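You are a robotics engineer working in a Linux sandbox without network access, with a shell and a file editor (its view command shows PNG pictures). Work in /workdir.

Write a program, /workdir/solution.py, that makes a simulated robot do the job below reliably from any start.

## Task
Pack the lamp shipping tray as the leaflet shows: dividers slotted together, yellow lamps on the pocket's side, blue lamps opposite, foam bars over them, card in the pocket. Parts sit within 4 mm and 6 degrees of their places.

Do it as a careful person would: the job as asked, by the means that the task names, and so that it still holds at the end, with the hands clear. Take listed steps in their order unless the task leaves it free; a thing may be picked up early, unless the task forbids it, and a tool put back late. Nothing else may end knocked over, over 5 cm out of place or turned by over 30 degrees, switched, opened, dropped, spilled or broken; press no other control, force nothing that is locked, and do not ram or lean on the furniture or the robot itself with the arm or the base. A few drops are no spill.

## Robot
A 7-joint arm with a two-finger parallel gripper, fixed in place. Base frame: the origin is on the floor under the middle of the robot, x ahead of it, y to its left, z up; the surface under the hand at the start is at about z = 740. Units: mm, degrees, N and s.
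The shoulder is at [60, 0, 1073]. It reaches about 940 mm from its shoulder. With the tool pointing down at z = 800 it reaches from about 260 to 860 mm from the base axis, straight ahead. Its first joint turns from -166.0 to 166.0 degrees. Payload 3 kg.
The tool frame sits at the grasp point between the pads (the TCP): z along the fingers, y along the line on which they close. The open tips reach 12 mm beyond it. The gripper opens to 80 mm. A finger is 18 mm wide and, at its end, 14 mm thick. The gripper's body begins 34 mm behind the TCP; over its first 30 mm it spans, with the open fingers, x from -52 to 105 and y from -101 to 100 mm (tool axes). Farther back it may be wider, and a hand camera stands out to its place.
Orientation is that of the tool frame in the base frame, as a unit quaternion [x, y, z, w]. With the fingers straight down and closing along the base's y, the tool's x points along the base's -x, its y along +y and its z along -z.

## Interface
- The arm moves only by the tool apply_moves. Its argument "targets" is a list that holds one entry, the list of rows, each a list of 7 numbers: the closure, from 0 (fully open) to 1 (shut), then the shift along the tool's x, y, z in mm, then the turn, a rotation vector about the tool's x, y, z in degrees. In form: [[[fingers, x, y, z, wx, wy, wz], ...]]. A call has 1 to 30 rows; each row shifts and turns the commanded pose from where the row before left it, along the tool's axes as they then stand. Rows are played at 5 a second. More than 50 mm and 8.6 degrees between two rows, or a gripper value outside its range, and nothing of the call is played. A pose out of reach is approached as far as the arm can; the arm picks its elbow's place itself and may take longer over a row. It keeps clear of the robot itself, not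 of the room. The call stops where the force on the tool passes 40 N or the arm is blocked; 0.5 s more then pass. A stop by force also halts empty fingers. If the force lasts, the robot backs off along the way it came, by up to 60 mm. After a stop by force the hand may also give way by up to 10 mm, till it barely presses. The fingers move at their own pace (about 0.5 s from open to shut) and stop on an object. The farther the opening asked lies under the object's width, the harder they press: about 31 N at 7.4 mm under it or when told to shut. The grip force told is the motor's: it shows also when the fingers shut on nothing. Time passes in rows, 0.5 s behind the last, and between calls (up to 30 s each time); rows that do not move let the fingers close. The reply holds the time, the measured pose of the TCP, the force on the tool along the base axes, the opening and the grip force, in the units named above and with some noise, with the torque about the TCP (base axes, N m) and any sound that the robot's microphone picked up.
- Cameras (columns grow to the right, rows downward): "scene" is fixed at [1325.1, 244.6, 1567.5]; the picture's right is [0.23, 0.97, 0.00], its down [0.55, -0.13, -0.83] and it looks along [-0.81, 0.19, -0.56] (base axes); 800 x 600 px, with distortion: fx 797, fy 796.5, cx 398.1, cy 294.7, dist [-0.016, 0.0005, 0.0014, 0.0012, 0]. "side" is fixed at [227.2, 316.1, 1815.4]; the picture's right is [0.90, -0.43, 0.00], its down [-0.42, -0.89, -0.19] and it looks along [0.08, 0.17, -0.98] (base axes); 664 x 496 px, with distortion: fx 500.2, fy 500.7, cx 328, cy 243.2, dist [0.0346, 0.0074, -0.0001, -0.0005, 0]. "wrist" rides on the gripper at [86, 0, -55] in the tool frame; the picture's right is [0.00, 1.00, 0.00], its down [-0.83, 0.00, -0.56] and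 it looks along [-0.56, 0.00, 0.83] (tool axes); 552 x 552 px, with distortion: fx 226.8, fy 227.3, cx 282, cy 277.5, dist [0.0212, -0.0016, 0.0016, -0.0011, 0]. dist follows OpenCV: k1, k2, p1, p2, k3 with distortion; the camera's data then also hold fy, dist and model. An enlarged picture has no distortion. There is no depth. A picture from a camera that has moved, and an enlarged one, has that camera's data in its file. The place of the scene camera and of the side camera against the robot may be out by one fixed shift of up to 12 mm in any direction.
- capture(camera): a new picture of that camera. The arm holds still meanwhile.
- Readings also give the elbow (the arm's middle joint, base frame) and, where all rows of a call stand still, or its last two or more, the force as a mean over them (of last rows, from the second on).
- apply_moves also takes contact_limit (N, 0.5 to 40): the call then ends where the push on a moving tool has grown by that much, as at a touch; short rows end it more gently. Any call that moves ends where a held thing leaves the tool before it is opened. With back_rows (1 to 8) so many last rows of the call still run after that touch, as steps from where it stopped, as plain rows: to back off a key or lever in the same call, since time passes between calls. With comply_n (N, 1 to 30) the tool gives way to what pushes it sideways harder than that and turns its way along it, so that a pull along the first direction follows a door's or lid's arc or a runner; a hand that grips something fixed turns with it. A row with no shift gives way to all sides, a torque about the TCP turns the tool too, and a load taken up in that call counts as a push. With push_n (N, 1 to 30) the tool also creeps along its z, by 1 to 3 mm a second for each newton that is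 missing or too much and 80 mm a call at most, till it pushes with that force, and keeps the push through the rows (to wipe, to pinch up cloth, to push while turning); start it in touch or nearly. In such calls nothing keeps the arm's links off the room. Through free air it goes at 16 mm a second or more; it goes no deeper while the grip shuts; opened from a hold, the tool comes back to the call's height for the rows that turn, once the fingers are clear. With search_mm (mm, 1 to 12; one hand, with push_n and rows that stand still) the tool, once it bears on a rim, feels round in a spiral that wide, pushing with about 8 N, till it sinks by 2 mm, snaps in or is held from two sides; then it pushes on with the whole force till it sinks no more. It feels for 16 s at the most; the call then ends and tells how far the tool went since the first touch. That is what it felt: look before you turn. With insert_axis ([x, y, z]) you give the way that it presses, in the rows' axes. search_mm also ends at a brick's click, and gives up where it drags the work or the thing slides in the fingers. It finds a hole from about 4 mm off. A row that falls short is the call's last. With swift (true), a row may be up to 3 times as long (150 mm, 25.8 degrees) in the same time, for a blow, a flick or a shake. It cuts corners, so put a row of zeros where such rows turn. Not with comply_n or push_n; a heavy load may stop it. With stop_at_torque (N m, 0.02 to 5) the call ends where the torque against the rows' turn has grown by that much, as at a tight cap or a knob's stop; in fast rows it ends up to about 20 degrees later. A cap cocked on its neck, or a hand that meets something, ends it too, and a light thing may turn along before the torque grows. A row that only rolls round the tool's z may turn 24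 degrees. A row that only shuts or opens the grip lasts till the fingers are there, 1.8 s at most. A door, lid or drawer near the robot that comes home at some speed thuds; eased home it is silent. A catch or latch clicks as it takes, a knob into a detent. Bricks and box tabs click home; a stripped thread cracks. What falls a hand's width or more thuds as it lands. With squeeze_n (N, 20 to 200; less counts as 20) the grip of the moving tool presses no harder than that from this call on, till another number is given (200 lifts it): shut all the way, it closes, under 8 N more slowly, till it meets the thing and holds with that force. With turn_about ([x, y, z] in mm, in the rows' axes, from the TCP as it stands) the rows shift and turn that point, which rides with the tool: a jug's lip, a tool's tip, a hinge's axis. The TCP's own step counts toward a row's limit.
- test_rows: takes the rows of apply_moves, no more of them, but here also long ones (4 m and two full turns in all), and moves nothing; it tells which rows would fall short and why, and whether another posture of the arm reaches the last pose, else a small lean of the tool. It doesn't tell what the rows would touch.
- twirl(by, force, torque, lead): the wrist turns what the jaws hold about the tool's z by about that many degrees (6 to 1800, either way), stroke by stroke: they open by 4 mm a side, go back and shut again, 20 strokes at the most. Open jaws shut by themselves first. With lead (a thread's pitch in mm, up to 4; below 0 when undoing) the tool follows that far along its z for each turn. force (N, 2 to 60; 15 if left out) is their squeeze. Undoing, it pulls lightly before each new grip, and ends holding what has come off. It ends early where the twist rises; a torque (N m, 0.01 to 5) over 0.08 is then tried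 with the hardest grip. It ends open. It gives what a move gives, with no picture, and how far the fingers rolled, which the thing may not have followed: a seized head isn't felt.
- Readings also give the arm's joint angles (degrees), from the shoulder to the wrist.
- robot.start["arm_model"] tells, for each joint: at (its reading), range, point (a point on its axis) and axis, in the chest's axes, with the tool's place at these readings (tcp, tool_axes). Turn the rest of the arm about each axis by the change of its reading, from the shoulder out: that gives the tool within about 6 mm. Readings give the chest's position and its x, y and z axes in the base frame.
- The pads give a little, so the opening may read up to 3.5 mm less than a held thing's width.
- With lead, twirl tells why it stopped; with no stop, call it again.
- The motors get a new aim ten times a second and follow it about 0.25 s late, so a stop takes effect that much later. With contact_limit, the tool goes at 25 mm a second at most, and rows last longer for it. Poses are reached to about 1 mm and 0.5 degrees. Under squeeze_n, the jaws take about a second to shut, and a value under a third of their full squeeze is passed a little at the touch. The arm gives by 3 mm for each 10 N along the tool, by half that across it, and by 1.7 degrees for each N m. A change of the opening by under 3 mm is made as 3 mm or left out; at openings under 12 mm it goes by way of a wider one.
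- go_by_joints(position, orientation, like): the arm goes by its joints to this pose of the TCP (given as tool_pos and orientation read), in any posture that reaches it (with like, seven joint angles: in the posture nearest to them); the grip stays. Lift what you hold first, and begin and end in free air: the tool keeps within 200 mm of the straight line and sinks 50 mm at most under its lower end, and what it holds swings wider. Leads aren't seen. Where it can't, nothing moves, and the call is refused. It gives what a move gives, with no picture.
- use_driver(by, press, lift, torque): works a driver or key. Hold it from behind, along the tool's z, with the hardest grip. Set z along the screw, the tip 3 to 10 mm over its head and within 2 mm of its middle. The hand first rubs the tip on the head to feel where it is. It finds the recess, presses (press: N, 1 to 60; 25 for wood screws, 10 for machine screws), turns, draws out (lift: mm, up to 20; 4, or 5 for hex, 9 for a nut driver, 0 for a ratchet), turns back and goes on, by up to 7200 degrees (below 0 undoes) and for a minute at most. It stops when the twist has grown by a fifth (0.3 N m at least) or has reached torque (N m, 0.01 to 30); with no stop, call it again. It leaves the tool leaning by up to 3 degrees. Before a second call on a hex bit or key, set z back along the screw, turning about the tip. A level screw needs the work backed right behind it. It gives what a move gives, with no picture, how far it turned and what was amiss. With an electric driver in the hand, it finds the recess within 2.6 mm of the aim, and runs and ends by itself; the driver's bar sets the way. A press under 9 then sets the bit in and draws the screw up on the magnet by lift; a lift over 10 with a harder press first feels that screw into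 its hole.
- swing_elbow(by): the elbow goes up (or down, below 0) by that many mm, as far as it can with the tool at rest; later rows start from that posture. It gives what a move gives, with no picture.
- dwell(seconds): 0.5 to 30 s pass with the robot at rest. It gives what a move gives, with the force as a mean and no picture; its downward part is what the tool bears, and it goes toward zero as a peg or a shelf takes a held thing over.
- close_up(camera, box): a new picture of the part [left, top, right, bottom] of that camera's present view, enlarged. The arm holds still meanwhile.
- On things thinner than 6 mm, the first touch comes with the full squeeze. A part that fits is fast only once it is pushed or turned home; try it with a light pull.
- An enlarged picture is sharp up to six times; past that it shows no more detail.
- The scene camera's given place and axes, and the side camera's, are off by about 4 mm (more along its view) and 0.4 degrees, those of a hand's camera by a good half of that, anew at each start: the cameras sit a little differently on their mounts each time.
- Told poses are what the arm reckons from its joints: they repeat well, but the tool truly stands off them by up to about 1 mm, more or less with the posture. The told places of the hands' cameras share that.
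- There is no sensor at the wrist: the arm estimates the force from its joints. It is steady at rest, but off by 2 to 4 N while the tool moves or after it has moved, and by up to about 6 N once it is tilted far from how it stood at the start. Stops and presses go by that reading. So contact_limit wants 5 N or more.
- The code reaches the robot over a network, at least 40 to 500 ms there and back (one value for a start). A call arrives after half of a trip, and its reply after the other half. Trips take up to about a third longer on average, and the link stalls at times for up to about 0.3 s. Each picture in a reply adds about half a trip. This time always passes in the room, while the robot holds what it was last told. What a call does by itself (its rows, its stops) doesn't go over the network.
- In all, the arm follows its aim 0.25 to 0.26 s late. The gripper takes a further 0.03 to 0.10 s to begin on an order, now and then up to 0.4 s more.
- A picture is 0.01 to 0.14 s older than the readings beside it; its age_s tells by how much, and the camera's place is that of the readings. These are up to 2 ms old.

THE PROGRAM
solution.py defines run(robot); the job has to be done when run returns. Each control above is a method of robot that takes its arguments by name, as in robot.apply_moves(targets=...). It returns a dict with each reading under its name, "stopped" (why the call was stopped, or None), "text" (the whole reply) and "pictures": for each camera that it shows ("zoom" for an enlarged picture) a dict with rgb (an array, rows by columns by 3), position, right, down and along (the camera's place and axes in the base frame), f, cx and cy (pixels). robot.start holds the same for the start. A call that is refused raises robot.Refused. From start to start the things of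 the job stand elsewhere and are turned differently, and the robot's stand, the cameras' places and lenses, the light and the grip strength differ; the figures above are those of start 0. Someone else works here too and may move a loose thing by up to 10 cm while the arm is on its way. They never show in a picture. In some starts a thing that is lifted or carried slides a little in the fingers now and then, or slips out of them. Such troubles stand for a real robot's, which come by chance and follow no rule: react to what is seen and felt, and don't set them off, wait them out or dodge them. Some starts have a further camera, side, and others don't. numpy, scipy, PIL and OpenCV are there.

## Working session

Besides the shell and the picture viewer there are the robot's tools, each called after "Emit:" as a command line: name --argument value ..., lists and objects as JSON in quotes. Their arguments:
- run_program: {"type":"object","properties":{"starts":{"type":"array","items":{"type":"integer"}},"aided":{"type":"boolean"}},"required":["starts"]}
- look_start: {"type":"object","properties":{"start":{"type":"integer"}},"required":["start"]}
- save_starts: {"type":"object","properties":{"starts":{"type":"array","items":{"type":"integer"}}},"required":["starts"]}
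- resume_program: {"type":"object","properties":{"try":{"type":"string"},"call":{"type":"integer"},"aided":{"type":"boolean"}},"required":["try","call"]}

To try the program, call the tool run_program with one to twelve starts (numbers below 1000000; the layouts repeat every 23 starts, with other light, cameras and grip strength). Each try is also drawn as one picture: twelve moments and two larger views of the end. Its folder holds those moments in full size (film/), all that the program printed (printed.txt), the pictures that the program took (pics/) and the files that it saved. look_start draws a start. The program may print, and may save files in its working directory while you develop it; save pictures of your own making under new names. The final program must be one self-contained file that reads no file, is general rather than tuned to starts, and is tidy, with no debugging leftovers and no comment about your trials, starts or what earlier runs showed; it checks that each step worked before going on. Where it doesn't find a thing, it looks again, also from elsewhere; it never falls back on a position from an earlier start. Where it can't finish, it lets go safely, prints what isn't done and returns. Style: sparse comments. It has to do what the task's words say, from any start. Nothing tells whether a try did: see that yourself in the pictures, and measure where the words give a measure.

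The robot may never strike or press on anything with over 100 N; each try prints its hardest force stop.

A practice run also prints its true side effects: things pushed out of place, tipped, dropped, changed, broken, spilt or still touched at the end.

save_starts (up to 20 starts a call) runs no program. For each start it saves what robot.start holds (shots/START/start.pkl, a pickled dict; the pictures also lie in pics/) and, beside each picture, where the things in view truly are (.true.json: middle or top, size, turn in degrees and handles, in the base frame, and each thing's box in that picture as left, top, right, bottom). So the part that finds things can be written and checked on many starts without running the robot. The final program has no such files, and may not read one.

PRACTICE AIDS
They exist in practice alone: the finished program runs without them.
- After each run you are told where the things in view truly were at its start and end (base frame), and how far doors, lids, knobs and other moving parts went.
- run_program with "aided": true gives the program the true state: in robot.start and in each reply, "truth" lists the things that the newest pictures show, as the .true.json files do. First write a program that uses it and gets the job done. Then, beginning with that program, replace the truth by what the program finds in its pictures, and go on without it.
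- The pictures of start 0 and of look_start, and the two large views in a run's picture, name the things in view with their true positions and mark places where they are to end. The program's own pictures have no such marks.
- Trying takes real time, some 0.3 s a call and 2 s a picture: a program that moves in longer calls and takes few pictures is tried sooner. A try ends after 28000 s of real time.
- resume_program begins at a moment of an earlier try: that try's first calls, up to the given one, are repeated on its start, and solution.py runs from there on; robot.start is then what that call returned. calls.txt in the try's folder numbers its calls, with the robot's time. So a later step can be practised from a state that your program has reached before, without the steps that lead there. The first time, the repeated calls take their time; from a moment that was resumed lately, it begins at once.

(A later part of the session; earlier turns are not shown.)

Emit:
run_program --starts '[6]' --aided true

```text
start 6: the program ran to its end; ended at 197 s after 136 calls; force stops 0; side effects: ship cross2 is still touched; picture: runs/010_start6/film.png
truly, at the start (base frame, mm): long divider middle [631.0, 570.0, 771.0], turned 90.0 degrees; short divider middle [532.0, 570.0, 771.0], turned 90.0 degrees; short divider middle [565.0, 570.0, 771.0], turned 90.0 degrees; short divider middle [598.0, 570.0, 771.0], turned 90.0 degrees; green batch card middle [499.0, 570.0, 783.0], turned 90.0 degrees; yellow stick lamp middle [-23.0, 773.0, 797.0], turned 72.0 degrees; yellow stick lamp middle [159.0, 395.0, 797.0], turned 134.0 degrees; yellow stick lamp middle [-24.0, 621.0, 797.0], turned -51.0 degrees; yellow stick lamp middle [250.0, 751.0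, 797.0], turned -38.0 degrees; pink foam bar middle [330.0, 401.0, 749.0], turned 1.0 degrees; blue stick lamp middle [-53.0, 526.0, 797.0], turned -163.0 degrees; blue stick lamp middle [80.0, 388.0, 797.0], turned -179.0 degrees; blue stick lamp middle [92.0, 802.0, 797.0], turned 158.0 degrees; blue stick lamp middle [-24.0, 402.0, 797.0], turned 163.0 degrees; pink foam bar middle [290.0, 491.0, 749.0], turned 0.0 degrees; lamp shipping tray middle [320.0, 616.0, 775.0], turned 0.0 degrees
truly, at the end (base frame, mm): long divider middle [321.0, 621.0, 799.0], turned 180.0 degrees; short divider middle [532.0, 570.0, 771.0], turned 90.0 degrees; short divider middle [565.0, 570.0, 771.0], turned 90.0 degrees; short divider middle [267.0, 629.0, 865.0], turned 90.0 degrees; green batch card middle [499.0, 570.0, 783.0], turned 90.0 degrees; yellow stick lamp middle [-23.0, 773.0, 797.0], turned 72.0 degrees; yellow stick lamp middle [159.0, 395.0, 797.0], turned 134.0 degrees; yellow stick lamp middle [-24.0, 621.0, 797.0], turned -51.0 degrees; yellow stick lamp middle [250.0, 751.0, 797.0], turned -38.0 degrees; pink foam bar middle [330.0, 401.0, 749.0], turned 1.0 degrees; blue stick lamp middle [-53.0, 526.0, 797.0], turned -163.0 degrees; blue stick lamp middle [80.0, 388.0, 797.0], turned -179.0 degrees; blue stick lamp middle [92.0, 802.0, 797.0], turned 158.0 degrees; blue stick lamp middle [-24.0, 402.0, 797.0], turned 163.0 degrees; pink foam bar middle [290.0, 491.0, 749.0], turned 0.0 degrees; lamp shipping tray middle [320.0, 617.0, 775.0], turned 0.0 degrees
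```

```bash
cd /workdir; cat runs/010_start6/printed.txt | cut -c1-220 | head -150; wc -l src/*.py dev/*.py
```

```text
leaflet [ 35. 207.   0.  -0.   0.] e0.56 c0.78
calibrated 5 [ 1.4 -0.8  0.2 -0.1  0. ] [ 1.6  1.1 -1.   0.   0.   0.1] 0.3307933938890225
stand [246. -51.   0.  -1.   0.] e0.39 c0.44
rack [-235.  -50.    0.    0.    0.] e0.68 c0.19
       long divider [311. -51.  31.  90.   0.] e0.41 c0.44
       long divider [132. 207.  25.  -1.   0.] e0.22 c0.12
       long divider [313.   6.  25.  90.   0.] e0.30 c0.17
       short divider [246. -50.  31.  90.   0.] e0.46 c0.68
       short divider [279. -50.  31.  90.   0.] e0.50 c0.73
       short divider [213. -50.  31.  90.   0.] e0.46 c0.52
       short divider [311. -65.  31.  90.   0.] e0.30 c0.07
       short divider [180. -48.  31.  88.   0.] e0.15 c0.12
       blue lamp [-228.  183.   57.    0.    0.] e0.62 c0.71
       blue lamp [-344. -218.   57.    0.    0.] e0.61 c0.56
       blue lamp [-373.  -94.   57.    0.    0.] e0.59 c0.51
       blue lamp [-240. -232.   57.    0.    0.] e0.64 c0.56
       blue lamp [394. -59.  57.   0.   0.] e0.18 c0.46
       blue lamp [ 388. -103.   57.    0.    0.] e0.20 c0.29
       blue lamp [398. -75.  57.   0.   0.] e0.19 c0.41
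       blue lamp [394. -57.  57.   0.   0.] e0.18 c0.44
       blue lamp [-228.  183.   57.    0.    0.] e0.61 c0.66
       blue lamp [-228.  183.   57.    0.    0.] e0.61 c0.68
       blue lamp [-132.   57.   57.    0.    0.] e0.14 c0.17
       blue lamp [130.  58.  57.   0.   0.] e0.09 c0.18
       yellow lamp [-69. 131.  57.   0.   0.] e0.59 c0.67
       yellow lamp [-343.  153.   57.    0.    0.] e0.62 c0.69
       yellow lamp [-345.    1.   57.    0.    0.] e0.53 c0.69
       yellow lamp [-161. -225.   57.    0.    0.] e0.64 c0.60
       yellow lamp [-69. 132.  57.   0.   0.] e0.59 c0.67
       yellow lamp [-449.  -17.   57.    0.    0.] e0.09 c0.24
       yellow lamp [-70. 131.  57.   0.   0.] e0.59 c0.66
       yellow lamp [-412.  -16.   57.    0.    0.] e0.12 c0.13
       yellow lamp [-380.  -32.   57.    0.    0.] e0.05 c0.14
       yellow lamp [-413. -149.   50.   -1.    6.] e0.29 c0.02
       yellow lamp [-444.   -4.   57.    0.    0.] e0.10 c0.17
       yellow lamp [-397.   -4.   57.    0.    0.] e0.11 c0.11
       foam bar [ -30. -129.    9.    0.    0.] e0.62 c0.95
       foam bar [  10. -219.    9.    1.    0.] e0.63 c0.94
       foam bar [ -73. -130.    9.    0.    0.] e0.46 c0.72
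       foam bar [  14. -129.    9.    0.    0.] e0.41 c0.68
       card [179. -50.  44.  89.   0.] e0.47 c0.31
       card [429.  33.  -5. -85. 101.] e0.31 c0.58
       card [180. -49.  44.  94.   0.] e0.42 c0.33
  stock long divider [311. -51.  31.  90.   0.] err[ 1.3 -1.8  0.2] tilt 0/0
  stock short divider [279. -50.  31.  90.   0.] err[ 2.  -1.   0.2] tilt 0/0
  stock short divider [246. -50.  31.  90.   0.] err[ 1.8 -1.3  0.2] tilt 0/0
  stock short divider [213. -50.  31.  90.   0.] err[ 1.9 -1.5  0.2] tilt 0/0
  stock blue lamp [-228.  183.   57.    0.    0.] err[1.8 0.1 0.2] tilt 0/0
  stock blue lamp [-240. -232.   57.    0.    0.] err[ 1.5 -0.6  0.2] tilt 0/0
  stock blue lamp [-344. -218.   57.    0.    0.] err[ 1.  -0.3  0.2] tilt 0/0
  stock blue lamp [-373.  -94.   57.    0.    0.] err[ 1.  -0.2  0.2] tilt 0/0
  stock yellow lamp [-343.  153.   57.    0.    0.] err[ 1.1 -0.3  0.2] tilt 0/0
  stock yellow lamp [-161. -225.   57.    0.    0.] err[ 1.3 -0.1  0.2] tilt 0/0
  stock yellow lamp [-69. 131.  57.   0.   0.] err[ 2.2 -0.4  0.2] tilt 0/0
  stock yellow lamp [-345.    1.   57.    0.    0.] err[ 0.4 -0.7  0.2] tilt 0/0
  stock foam bar [  10. -219.    9.    1.    0.] err[ 0.7 -1.1  0.2] tilt 0/0
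  stock foam bar [ -30. -129.    9.    0.    0.] err[ 1.  -1.2  0.2] tilt 0/0
  stock card [179. -50.  44.  89.   0.] err[ 1.7 -0.9  0.7] tilt 0/0
  missing {} front -275.0 [call 45 p12 t51 real 39]
long divider packs cost 45 G [40.  0. 22.] [-0.  0.  0.] from [311. -51.  31. -90.   0.] to [ 0.  0. 59.  0.  0.] [call 45 p12 t51 real 39]
   look e0.49 c0.32 shift [0.2 0.4 0. ] err[ 0.9 -1.5  0.2] tilt 0/0
   look e0.48 c0.29 shift [ 0.4 -0.   0. ] err[ 1.  -1.2  0.2] tilt 0/0
   gripped 3.4 33.0 off [0.3 0.9 0.6]  [ 42.  64.   1.  58.  -1.  58. -47.]
   in hand e0.28 -> 0.46 [ 1.7  0.   4.9 -0.   0.7] was err[ 1.1 -0.6  0.9] tilt 0/0 now err[ 2.8 -0.5  5.8] tilt 1/0
   down (0, 0) aim -6 touched height 0.5 [0.8 1.  1.2] 3.4
   rests e0.51 c0.37 [0.1 0.1 0.  0.2 0. ] err[ 1.5 -0.8  0.2] tilt 0/0 true err[ 1.4 -0.8  0.2] tilt 0/0
short divider packs cost 34 G [30.  0. 22.] [-0.  0.  0.] from [279. -50.  31. -90.   0.] to [-54.   0.  59. -90.   0.] [call 67 p16 t100 real 56]
   look e0.55 c0.38 shift [-0.   0.5  0. ] err[ 1.5 -1.   0.2] tilt 0/0
   look e0.54 c0.37 shift [0.3 0.4 0. ] err[ 1.2 -0.7  0.2] tilt 0/0
   gripped 3.4 33.0 off [0.3 0.3 0.5]  [ 44.  60.   2.  66.  -1.  54. -44.]
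   in hand e0.34 -> 0.42 [ 3.   0.   6.8 -0.   1.7] was err[1.2 0.  0.1] tilt 0/0 now err[ 1.2 -3.   7. ] tilt 1/0
   down (0, 0) aim -6 touched height -0.2 [0.5 0.7 1.4] 3.4
   rests e0.42 c0.38 [ 3.4  1.2  0.  -0.1  0. ] err[ 1.6 -4.1  0.2] tilt 0/0 true err[ 0.4 -0.8  0.2] tilt 0/0
short divider packs cost 9 G [30.  0. 22.] [-0.  0.  0.] from [-53.  -3.  59. -90.   0.] to [-54.   0.  59. -90.   0.] [call 89 p20 t132 real 70]
   look e0.45 c0.38 shift [0.3 0.1 0. ] err[ 1.7 -4.4  0.2] tilt 0/0
   look e0.38 c0.35 shift [-0.  0.  0.] err[ 1.7 -4.4  0.2] tilt 0/0
   gripped 3.4 33.1 off [-0.2  0.1  0.3]  [ 63.  34.   7. 111.  -6.  36. -16.]
   in hand e0.31 -> 0.59 [-3.1 -0.   2.8 -0.   0.4] was err[ 0.9 -4.8  0.3] tilt 0/0 now err[ 0.9 -1.7  3.2] tilt 0/0
   down (0, 0) aim -6 touched height 22.4 [1.8 0.5 0. ] 3.4
   down (2.5, 0) aim -6 touched height 20.4 [ 0.6 -0.4  2.9] 3.4
   down (-2.5, 0) aim -6 touched height 20.9 [1.1 0.3 2.5] 3.4
   down (0, 2) aim -6 touched height 20.3 [0.8 0.8 0.6] 3.4
   down (0, -2) aim -6 touched height 20.1 [ 0.4 -0.1  1.7] 3.4
   down (4.5, 0) aim -6 touched height 19.3 [0.2 0.8 1.4] 3.4
   down (-4.5, 0) aim -6 touched height 20.7 [0.8 0.8 2.3] 3.4
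Looking again: the short divider does not go in
[call 136 p23 t197 real 100]
Stopped: still holding
Not done: short divider, blue lamp, yellow lamp, foam bar, card
END [call 136 p23 t197 real 100]
                                                                                                                                                                                                                            
   120 src/a_base.py
   106 src/b_arm.py
   324 src/c_plan.py
   175 src/d_cam.py
   307 src/e_fit.py
   234 src/f_find.py
   344 src/g_job.py
   209 dev/aided_job.py
    57 dev/base.py
    22 dev/cal1.py
    25 dev/cal2.py
    36 dev/col.py
    23 dev/ex1.py
    37 dev/ex2.py
    48 dev/fit0.py
    12 dev/g1.py
    28 dev/g10.py
     9 dev/g11.py
    19 dev/g12.py
     8 dev/g2.py
     8 dev/g3.py
    23 dev/g4.py
    23 dev/g5.py
     7 dev/g6.py
     8 dev/g7.py
    18 dev/g8.py
     9 dev/g9.py
    21 dev/lay.py
    25 dev/leaf.py
    36 dev/lib.py
    16 dev/m1.py
    22 dev/mont.py
    27 dev/plantest.py
    89 dev/spy.py
    14 dev/t1.py
    24 dev/tr.py
    30 dev/truthlib.py
    37 dev/util.py
  2580 total
```

```bash
cd /workdir; cat src/a_base.py src/b_arm.py src/c_plan.py
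```

```text
"""Packs the lamp shipping tray in the leaflet's order. Units: mm, degrees, N."""
import functools
import itertools

import cv2
import numpy as np
from scipy.ndimage import binary_opening
from scipy.optimize import least_squares
from scipy.spatial import cKDTree
from scipy.spatial.transform import Rotation

X, Y, Z = np.eye(3)

# Length, thickness and height of each part as it sits in the tray.
SIZE = {'long divider': (227, 4, 50), 'short divider': (143, 4, 50),
        'blue lamp': (32, 32, 114), 'yellow lamp': (32, 32, 114),
        'foam bar': (212, 47, 18), 'card': (60, 2, 75)}
LAMPS = ('blue lamp', 'yellow lamp')
PLATES = ('long divider', 'short divider', 'card')

# The tray's frame: origin on the bench under its middle, x along it, the pocket towards -y.
RIM = 70
TRAY_OUTER, TRAY_INNER = (118.5, 76.5), (107.8, 65.8)
RACK_HALF, STAND_HALF = (58, 118), (84.5, 70)
GROOVES = (-54, 0, 54)
CELLS = (-81, -27, 27, 81)
PLACES = {'long divider': [(0, 0, 59)],
          'short divider': [(x, 0, 59) for x in GROOVES],
          'blue lamp': [(x, 33, 63) for x in CELLS],
          'yellow lamp': [(x, -33, 63) for x in CELLS],
          'foam bar': [(0, 33, 93), (0, -33, 93)],
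          'card': [(-55, -78.4, 62.5)]}
# How far above its place a part may be let go, and from how high it is felt down.
DROP = {'foam bar': 3, 'card': 14}
ENTRY = {'long divider': 46, 'short divider': 60, 'blue lamp': 38, 'yellow lamp': 38, 'foam bar': 46, 'card': 52}


class Trouble(Exception):
    """A step did not work; the job looks again and retries."""


# ---------------------------------------------------------------- geometry

def pose(p=(0, 0, 0), R=np.eye(3)):
    T = np.eye(4)
    T[:3, :3], T[:3, 3] = R, p
    return T


def shift(x=0., y=0., z=0.):
    return pose((x, y, z))


def turn(axis, degrees=1.):
    return pose(R=Rotation.from_rotvec(np.multiply(axis, degrees), degrees=True).as_matrix())


def inv(T):
    return pose(-T[:3, :3].T @ T[:3, 3], T[:3, :3].T)


def put(T, points):
    return np.asarray(points, float) @ T[:3, :3].T + T[:3, 3]


def unit(v):
    return v / np.maximum(np.linalg.norm(v, axis=-1, keepdims=True), 1e-9)


def wrap(degrees):
    return (degrees + 180) % 360 - 180


def raised(T, dz):
    return shift(z=dz) @ T


def moved(T, by):
    return shift(*by) @ T


def distance(A, B):
    return float(np.linalg.norm(A[:3, 3] - B[:3, 3]))


def angle(u, v):
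    return float(np.degrees(np.arccos(np.clip(u @ v, -1, 1))))


def swung(T, u, v):
    """T turned about its own origin by the least turn that takes u to v."""
    return pose(T[:3, 3], turn(unit(np.cross(u, v)), angle(u, v))[:3, :3] @ T[:3, :3])


def heading(v):
    return float(np.degrees(np.arctan2(v[1], v[0])))


def rotvec(R):
    return Rotation.from_matrix(R).as_rotvec(degrees=True)


def lattice(*axes):
    return np.array(list(itertools.product(*axes)), float)


def span(a, b, step):
    return np.linspace(a, b, max(2, int(np.ceil(abs(b - a) / step)) + 1))


def corners(size):
    return lattice(*[(-s / 2, s / 2) for s in size])


FINGERS_DOWN = turn(X, 180)


def fingers_down(azimuth, lean=0.):
    """The tool with its x towards the azimuth, then leant about the closing line."""
    return turn(Z, azimuth) @ FINGERS_DOWN @ turn(Y, lean)


# ---------------------------------------------------------------- the arm

SHOULDER = np.array([60., 0., 1073.])
UPPER_ARM, FOREARM, WRIST_OFFSET, WRIST_TO_TCP = 326.6, 392.8, 88., 207.
FOREARM_BEND = np.radians(12.13)
REACH = 715.
ROLLS = np.radians(np.arange(-200., 111., 2.))


def posture(T):
    """The elbow-up posture for a tool pose, or None if it is out of reach."""
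    x, y, z, p = T[:3].T
    out = np.sin(ROLLS)[:, None] * y - np.cos(ROLLS)[:, None] * x
    wrist = p - WRIST_TO_TCP * z - WRIST_OFFSET * out
    d = wrist - SHOULDER
    stretch = np.linalg.norm(d, axis=1)
    s = np.minimum(stretch, UPPER_ARM + FOREARM)
    pitch = np.arccos(d[:, 2] / stretch) + FOREARM_BEND + np.arccos(
        np.clip((s * s + FOREARM ** 2 - UPPER_ARM ** 2) / (2 * s * FOREARM), -1, 1))
    ahead = unit(d * [1, 1, 0])
    forearm = np.sin(pitch)[:, None] * ahead + np.cos(pitch)[:, None] * Z
    hinge = np.cross(out, z)
    skew = np.sum(hinge * forearm, axis=1)
    found = []
    for k in np.flatnonzero(skew[:-1] * skew[1:] <= 0):
        k += abs(skew[k + 1]) < abs(skew[k])
        side = np.cross(Z, ahead[k])
        twist = heading([hinge[k] @ side, np.cross(side, hinge[k]) @ forearm[k]])
        bend = heading([z @ forearm[k], z @ np.cross(hinge[k], forearm[k])])
        if 250 < stretch[k] < REACH and abs(twist) < 140 and 5 < bend < 170 and d[k, 0] > -400:
            found.append(dict(azimuth=heading(d[k]), twist=twist, roll=np.degrees(ROLLS[k]),
                              stretch=stretch[k], wrist=wrist[k], out=out[k], forearm=forearm[k]))
    return min(found, key=lambda q: abs(q['twist']), default=None)


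def lean_and_azimuth(T):
    z = T[:3, 2]
    lean = unit(np.cross(-Z, z)) * angle(-Z, z)
    return lean, heading((turn(-lean) @ T)[:3, 0])


def blend(A, B, step=45., swing=8., ease=False):
    """Poses from A to B in a straight line, turning the way that the last joint allows."""
    (lean_a, az_a), (lean_b, az_b) = lean_and_azimuth(A), lean_and_azimuth(B)
    sweep = wrap(az_b - az_a)
    if abs(sweep) > 15:
        rest_a, rest_b = (heading(T[:3, 3] - SHOULDER) + 225 for T in (A, B))
        sweep = wrap(az_b - rest_b) - wrap(az_a - rest_a) + wrap(rest_b - rest_a)
    n = int(max(1, np.ceil(distance(A, B) / step),
                np.ceil(np.hypot(sweep, np.linalg.norm(lean_b - lean_a)) / swing)))
    weights = np.r_[.25, .6, np.ones(n - 1), .6, .25] if ease and n > 1 else np.ones(n)
    return [shift(*(A[:3, 3] + t * (B[:3, 3] - A[:3, 3])))
            @ turn(lean_a + t * (lean_b - lean_a)) @ fingers_down(az_a + t * sweep)
            for t in np.cumsum(weights) / weights.sum()]


class Arm:
    def __init__(self, robot):
        self.robot = robot
        self.closure = 0.
        self.read(robot.start)

    def read(self, reply):
        self.T = pose(reply['tool_pos'], Rotation.from_quat(reply['orientation']).as_matrix())
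        self.width, self.squeeze = reply['grip_width'], reply['grip_force']
        self.joints = reply['joint angles']
        self.force = np.array(reply['wrist_force'])
        return reply['stopped']

    def play(self, rows, **options):
        """Plays rows of shift and turn; returns why they stopped early, or None."""
        for k in range(0, len(rows), 30):
            part = [[self.closure, *map(float, row)] for row in rows[k:k + 30]]
            stopped = self.read(self.robot.apply_moves(targets=[part], **options))
            if stopped:
                return stopped
        return None

    def follow(self, poses, **options):
        steps = [inv(A) @ B for A, B in zip([self.T] + poses, poses)]
        return self.play([np.r_[S[:3, 3], rotvec(S[:3, :3])] for S in steps], **options)

    def move(self, goal, step=45., **options):
        return self.follow(blend(self.T, goal, step), **options)

    def feel(self, goal, limit=8., step=4.):
        """A slow move that ends at a touch; tells whether it touched."""
        return self.move(goal, step, contact_limit=limit) is not None

    def settle(self, goal, within=.4):
        for _ in range(3):
            error = rotvec((inv(self.T) @ goal)[:3, :3])
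            if distance(self.T, goal) < within and np.linalg.norm(error) < .7 * within:
                break
            if self.move(goal):
                break

    def grip(self, width):
        self.closure = float(np.clip(1 - width / 80, 0, 1))
        return self.play([np.zeros(6)] * 2)

    def lift_elbow(self):
        if abs(self.joints[2]) > 30 and abs(self.joints[1]) > 12:
            self.read(self.robot.swing_elbow(by=200))


# ---------------------------------------------------------------- room for the hand

def box_points(low, high, step=6.):
    grid = lattice(*[span(a, b, step) for a, b in zip(low, high)])
    return grid[(np.isclose(grid, low) | np.isclose(grid, high)).any(axis=1)]


def ring(radius, z, n=16):
    a = np.arange(n) * 2 * np.pi / n
    return np.stack([radius * np.cos(a), radius * np.sin(a), np.full(n, z)], axis=1)


def skin(kind):
    if kind in LAMPS:
        return np.vstack([ring(16, z) for z in span(-57, 46, 8)] + [ring(13, 52), ring(6, 57)])
    half = np.array(SIZE[kind]) / 2
    return box_points(-half, half)


SKINS = {kind: skin(kind) for kind in SIZE}
TRAY_SKIN = np.vstack([box_points((-118.5, y0, 4), (118.5, y1, RIM))
                       for y0, y1 in ((-76.5, -65.8), (65.8, 76.5))]
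                      + [box_points((x0, -66, 4), (x1, 66, RIM))
                         for x0, x1 in ((-118.5, -107.8), (107.8, 118.5))]
                      + [box_points((-92, -86, 20), (-18, -77, 63))]
                      + [box_points((x - 18, y - 14, 0), (x + 18, y + 14, 16))
                         for x in (-115, 115) for y in (-76, 76)])
ROBOT_STAND = box_points((-200, -120, 690), (165, 220, 745), 20)


def hand_boxes(width):
    boxes = [((-22, -101, -64), (22, 101, -34)), ((-32, -101, -126), (32, 101, -54)),
             ((-52, -20, -92), (0, 20, -41)), ((0, -18, -110), (114, 18, -44)),
             ((-50, -50, -262), (50, 50, -126))]
    h = width / 2
    for x, thick, z0, z1 in ((9, 14, -7, 12), (10, 19, -16, -7), (11, 26, -34, -16)):
        boxes += [((-x, h, z0), (x, h + thick, z1)), ((-x, -h - thick, z0), (x, -h, z1))]
    return np.array(boxes, float)


def box_corners(boxes):
    return np.vstack([lattice(*box.T) for box in boxes])


def own_box(kind):
    return np.array([[-.5], [.5]]) * SIZE[kind]


def gap(points, T, boxes, far=16.):
    """The least distance from the points to the boxes at pose T; below 0 inside them."""
    bounds = put(T, lattice(*zip(boxes.min(axis=(0, 1)) - far, boxes.max(axis=(0, 1)) + far)))
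    for k in (2, 0, 1):
        points = points[(points[:, k] > bounds[:, k].min()) & (points[:, k] < bounds[:, k].max())]
    q = put(inv(T), points)
    d = np.maximum(boxes[:, 0] - q[:, None], q[:, None] - boxes[:, 1])
    inside = np.minimum(d.max(axis=2), 0)
    return float((np.linalg.norm(np.maximum(d, 0), axis=2) + inside).min(initial=far))


class Thing:
    def __init__(self, kind, T, views=()):
        self.kind, self.T, self.views = kind, T, list(views)

    @property
    def tilt(self):
        return angle(self.T[:3, 2], Z)

    def points(self):
        return put(self.T, SKINS[self.kind])


class Bench:
    """What is known of the bench. Its frame lies under the tray, with -y towards the robot."""

    def __init__(self, T):
        self.T = self.tray = T
        self.things = []
        self.stand = self.rack = None
        self.fixtures, self.clutter = [], np.zeros((0, 3))
        self.front = -500

    @property
    def top(self):
        return self.T[2, 3]

    def places(self, kind):
        yaw = 90 if kind == 'short divider' else 0
        return [self.tray @ shift(*p) @ turn(Z, yaw) for p in PLACES[kind]]

    def sits(self, thing, place, within=3.5, degrees=5.):
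        along = angle(thing.T[:3, 0], place[:3, 0]) if thing.kind not in LAMPS else 0
        return (distance(thing.T, place) < within and thing.tilt < degrees
                and min(along, 180 - along) < degrees)

    def vacant(self, kind):
        return [place for place in self.places(kind)
                if not any(t.kind == kind and self.sits(t, place) for t in self.things)]

    def loose(self, kind):
        return [t for t in self.things
                if t.kind == kind and not any(self.sits(t, place) for place in self.places(kind))]

    def solids(self, but=None):
        return [*self.fixtures, put(self.tray, TRAY_SKIN), *(t.points() for t in self.things if t is not but)]

    def obstacles(self, but=None):
        edge = put(self.T, lattice(span(-600, 700, 8), [self.front], (0, -15, -30)))
        return np.vstack([*self.solids(but), self.clutter, edge, ROBOT_STAND])

    def above_top(self, points):
        """How far the points keep from the bench top, over it or in front of it."""
        q = put(inv(self.T), points)
        return float(np.maximum(q[:, 2], self.front - q[:, 1]).min())


class Room:
    """Judges poses of the hand against everything but the thing that it is to take."""

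    def __init__(self, bench, thing=None):
        self.bench, self.points = bench, bench.obstacles(thing)

    def gap(self, T, boxes):
        return min(gap(self.points, T, group) for group in (boxes[:5], boxes[5:]))

    def clearance(self, T, width):
        boxes = hand_boxes(width)
        tips = self.bench.above_top(put(T, box_corners(boxes[5:7]))) + 8
        return min(self.gap(T, boxes), tips if tips > 8 else -1,
                   self.bench.above_top(put(T, box_corners(boxes[:5]))))

    def price(self, T, width):
        """What speaks against a pose of the hand; infinite if it cannot be taken."""
        q = posture(T)
        if q is None or posture(raised(T, 110)) is None:
            return np.inf
        room = self.clearance(T, width)
        if room < 1.5:
            return np.inf
        return (.4 * max(0, 12 - room) ** 2 + max(0, q['stretch'] - 690) + 25 * abs(T[2, 1])
                + .3 * max(0, abs(q['roll'] + 45) - 115) + .2 * max(0, abs(q['twist']) - 70))

    def route(self, start, goal, width, load=None):
        """Poses that lead up, across and down again, or None."""
        def lowest(T):
            points = put(T, box_corners(hand_boxes(width)))
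            if load:
                points = np.vstack([points, put(T @ inv(load[1]), corners(SIZE[load[0]]))])
            return points[:, 2].min()

        def free(T):
            room = self.gap(T, hand_boxes(width))
            if load:
                room = min(room, gap(self.points, T @ inv(load[1]), own_box(load[0])[None]))
            return room > 8 and posture(T) is not None

        hubs = [put(self.bench.T, (x, y, 0)) for x, y in ((0, -170), (-200, -100), (200, -170))]
        detours = [None, *itertools.product(hubs, (.5, 0, 1))]
        for extra, detour in itertools.product((0, 50, 110, 170), detours):
            height = self.bench.top + CRUISE + extra
            stops = [raised(T, max(0, height - lowest(T))) for T in (start, goal)]
            if detour:
                direct = [stops[0], *blend(*stops)]
                middle = direct[round(detour[1] * (len(direct) - 1))].copy()
                middle[:2, 3] = detour[0][:2]
                stops.insert(1, middle)
            if all(free(T) for P, Q in zip(stops, stops[1:]) for T in blend(P, Q, 25)):
                stops = [start, *stops, goal]
                return [T for P, Q in zip(stops, stops[1:]) if not np.allclose(P, Q, atol=.01)
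                        for T in blend(P, Q, ease=True)]
        return None


# ---------------------------------------------------------------- ways to hold the parts

CRUISE = 145
LEDGE_DROP = 6


class Hold:
    """The tool's pose in the frame of a part, and the openings that go with it."""

    def __init__(self, G, width, spare, cost, final=True, shut=0.):
        self.G, self.width, self.cost, self.final, self.shut = G, width, cost, final, shut
        self.approach, self.release = width + 2 * spare, width + (4 if shut else 7)


def holds(kind):
    length, thick, height = SIZE[kind]
    found = []
    if kind in LAMPS:
        leans = (0, 12, 22, 32, 42, -15, -30, -42, -55, 55, 68, 80, 90)
        for lean, depth, spare in itertools.product(leans, (25, 19), (12, 6)):
            G = shift(z=height / 2 - depth) @ fingers_down(0, lean)
            cost = .6 * abs(lean) + 12 - spare + 3 * (25 - depth)
            found.append(Hold(G, thick, spare, cost, abs(lean) < 45))
    elif kind == 'foam bar':
        for x, lean in itertools.product((0, 54, -54), (0, 12, -12, 24)):
            grip = shift(x, 0, height / 2 - 3)
            cost = .3 * abs(x) + .6 * abs(lean)
            found.append(Hold(grip @ fingers_down(0, lean), thick, 7, cost, shut=29))
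            found.append(Hold(grip @ fingers_down(90, lean), 20, 6, cost, False, shut=9))
    else:
        offsets = {'long divider': (0, 27, 40, 68, 81), 'short divider': (19, 30, 44, 52),
                   'card': (0, 10, 19)}[kind]
        for x, side, lean in itertools.product(offsets, (1, -1), (0, 12, 24, -12, 36, -24, -36)):
            G = shift(side * x, 0, height / 2 - 3) @ fingers_down(0, lean)
            found.append(Hold(G, thick, 8, .3 * x + .6 * abs(lean)))
    return found


HOLDS = {kind: holds(kind) for kind in SIZE}


def pinches(thing):
    """Holds across the height of a divider that lies about flat."""
    T = thing.T if thing.T[2, 1] > 0 else thing.T @ turn(Z, 180)
    if not thing.kind.endswith('divider') or T[2, 1] < .8:
        return []
    slope, found = np.degrees(np.arcsin(T[2, 2])), []
    offsets = (27, 40, 68, 81, 99) if thing.kind == 'long divider' else (19, 38, 57)
    for x, side, half, roll, (dip, cost), spare in itertools.product(
            offsets, (1, -1), (0, 180), {0, np.clip(slope, -7, 7)}, ((5, 0), (1.3, 6), (.3, 14)), (7, 4)):
        G = shift(side * x, dip * -1, 0) @ turn(X, -90 + roll) @ shift(z=12 - 25 * np.sin(np.radians(abs(roll)))) \
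            @ fingers_down(half)
        found.append(Hold(G, 50, spare, .1 * x + cost + 7 - spare, False))
    return found


def twins(kind, T):
    """The poses in which a part looks the same as at T."""
    return [T @ turn(Z, a) for a in range(0, 360, 15 if kind in LAMPS else 180)]


def nearest_twin(kind, T, like):
    if kind in LAMPS:
        return pose(T[:3, 3], swung(like, like[:3, 2], T[:3, 2])[:3, :3])
    return max(twins(kind, T), key=lambda twin: twin[:3, 0] @ like[:3, 0])


def cheapest(room, poses, G, width, near):
    """The best of the part's poses for the hand, and its price."""
    effort = [np.linalg.norm(rotvec((inv(near) @ T @ G)[:3, :3])) / 40 for T in poses]
    best = (np.inf, None)
    for k in np.argsort(effort):
        if effort[k] < best[0]:
            price = effort[k] + room.price(poses[k] @ G, width)
            if price < best[0]:
                best = (price, poses[k])
    return best


class Plan:
    def __init__(self, cost=np.inf, thing=None, hold=None, source=None, target=None, final=True):
        self.cost, self.thing, self.hold, self.final = cost, thing, hold, final
        self.source, self.target = source, target

    def __bool__(self):
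        return self.thing is not None


def plan_move(bench, thing, targets, near, final=True, under=np.inf):
    """The best way to bring a part to one of the target poses."""
    room, best = Room(bench, thing), Plan(under)
    targets = [T for target in targets for T in twins(thing.kind, target)]
    for hold in sorted(HOLDS[thing.kind] + ([] if final else pinches(thing)), key=lambda hold: hold.cost):
        if hold.cost >= best.cost:
            break
        if final and not hold.final:
            continue
        cost, source = cheapest(room, twins(thing.kind, thing.T), hold.G, hold.approach, near)
        if hold.cost + cost < best.cost:
            more, target = cheapest(room, targets, hold.G, hold.release, source @ hold.G)
            if hold.cost + cost + more < best.cost:
                best = Plan(hold.cost + cost + more, thing, hold, source, target, final)
    return best


def plan_packing(bench, thing, near, under=np.inf):
    targets = [raised(T, DROP.get(thing.kind, 0)) for T in bench.vacant(thing.kind)]
    return plan_move(bench, thing, targets, near, under=under)


def thinned(poses, apart=35):
    kept = []
    for T in poses:
        if all(distance(T, K) > apart or T[:3, 0] @ K[:3, 0] < .9 for K in kept):
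            kept.append(T)
    return kept


def free_spots(bench, thing):
    """Where a part can be put down: upright, or if it lies flat, jutting over the front edge."""
    _, thick, height = SIZE[thing.kind]
    if thing.kind in PLATES and abs(thing.T[2, 1]) > .8:
        spots = [shift(x, bench.front + 16, thick / 2 + LEDGE_DROP) @ turn(Z, yaw) @ turn(X, 90)
                 for x, yaw in lattice(np.arange(-400, 440, 20), (-70, -45, 45, 70))]
    else:
        spots = [shift(x, y, height / 2) @ turn(Z, yaw) for x, y, yaw in lattice(
            np.arange(-360, 400, 20), np.arange(bench.front + 15, 140, 20), (0,) if thing.kind in LAMPS else (0, 90))]
        spots = [T for T in spots if put(T, corners(SIZE[thing.kind]))[:, 1].min() > bench.front + 8]
    others = bench.obstacles(thing)
    others = others[others[:, 2] > bench.top + 1]
    spots = sorted((bench.T @ T for T in spots), key=lambda T: distance(T, thing.T))
    inside = [(bench.tray, TRAY_OUTER), (bench.rack, RACK_HALF)]
    return [T for T in spots if gap(others, T, own_box(thing.kind)[None]) > 12
            and not any(all(abs(put(inv(F), T[:3, 3])[:2]) < half) for F, half in inside)]


def plan_regrasp(bench, thing, near):
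    """A move to a free spot from which the part can then be packed."""
    real, best, tried = thing.T, Plan(), 0
    for spot in thinned(free_spots(bench, thing))[:60]:
        thing.T = spot
        then = plan_packing(bench, thing, near, under=110)
        thing.T = real
        first = then and plan_move(bench, thing, [spot], near, final=False)
        if first:
            first.cost += then.cost + distance(spot, real) / 30
            best, tried = min(best, first, key=lambda plan: plan.cost), tried + 1
            if tried == 8:
                break
    return best
```

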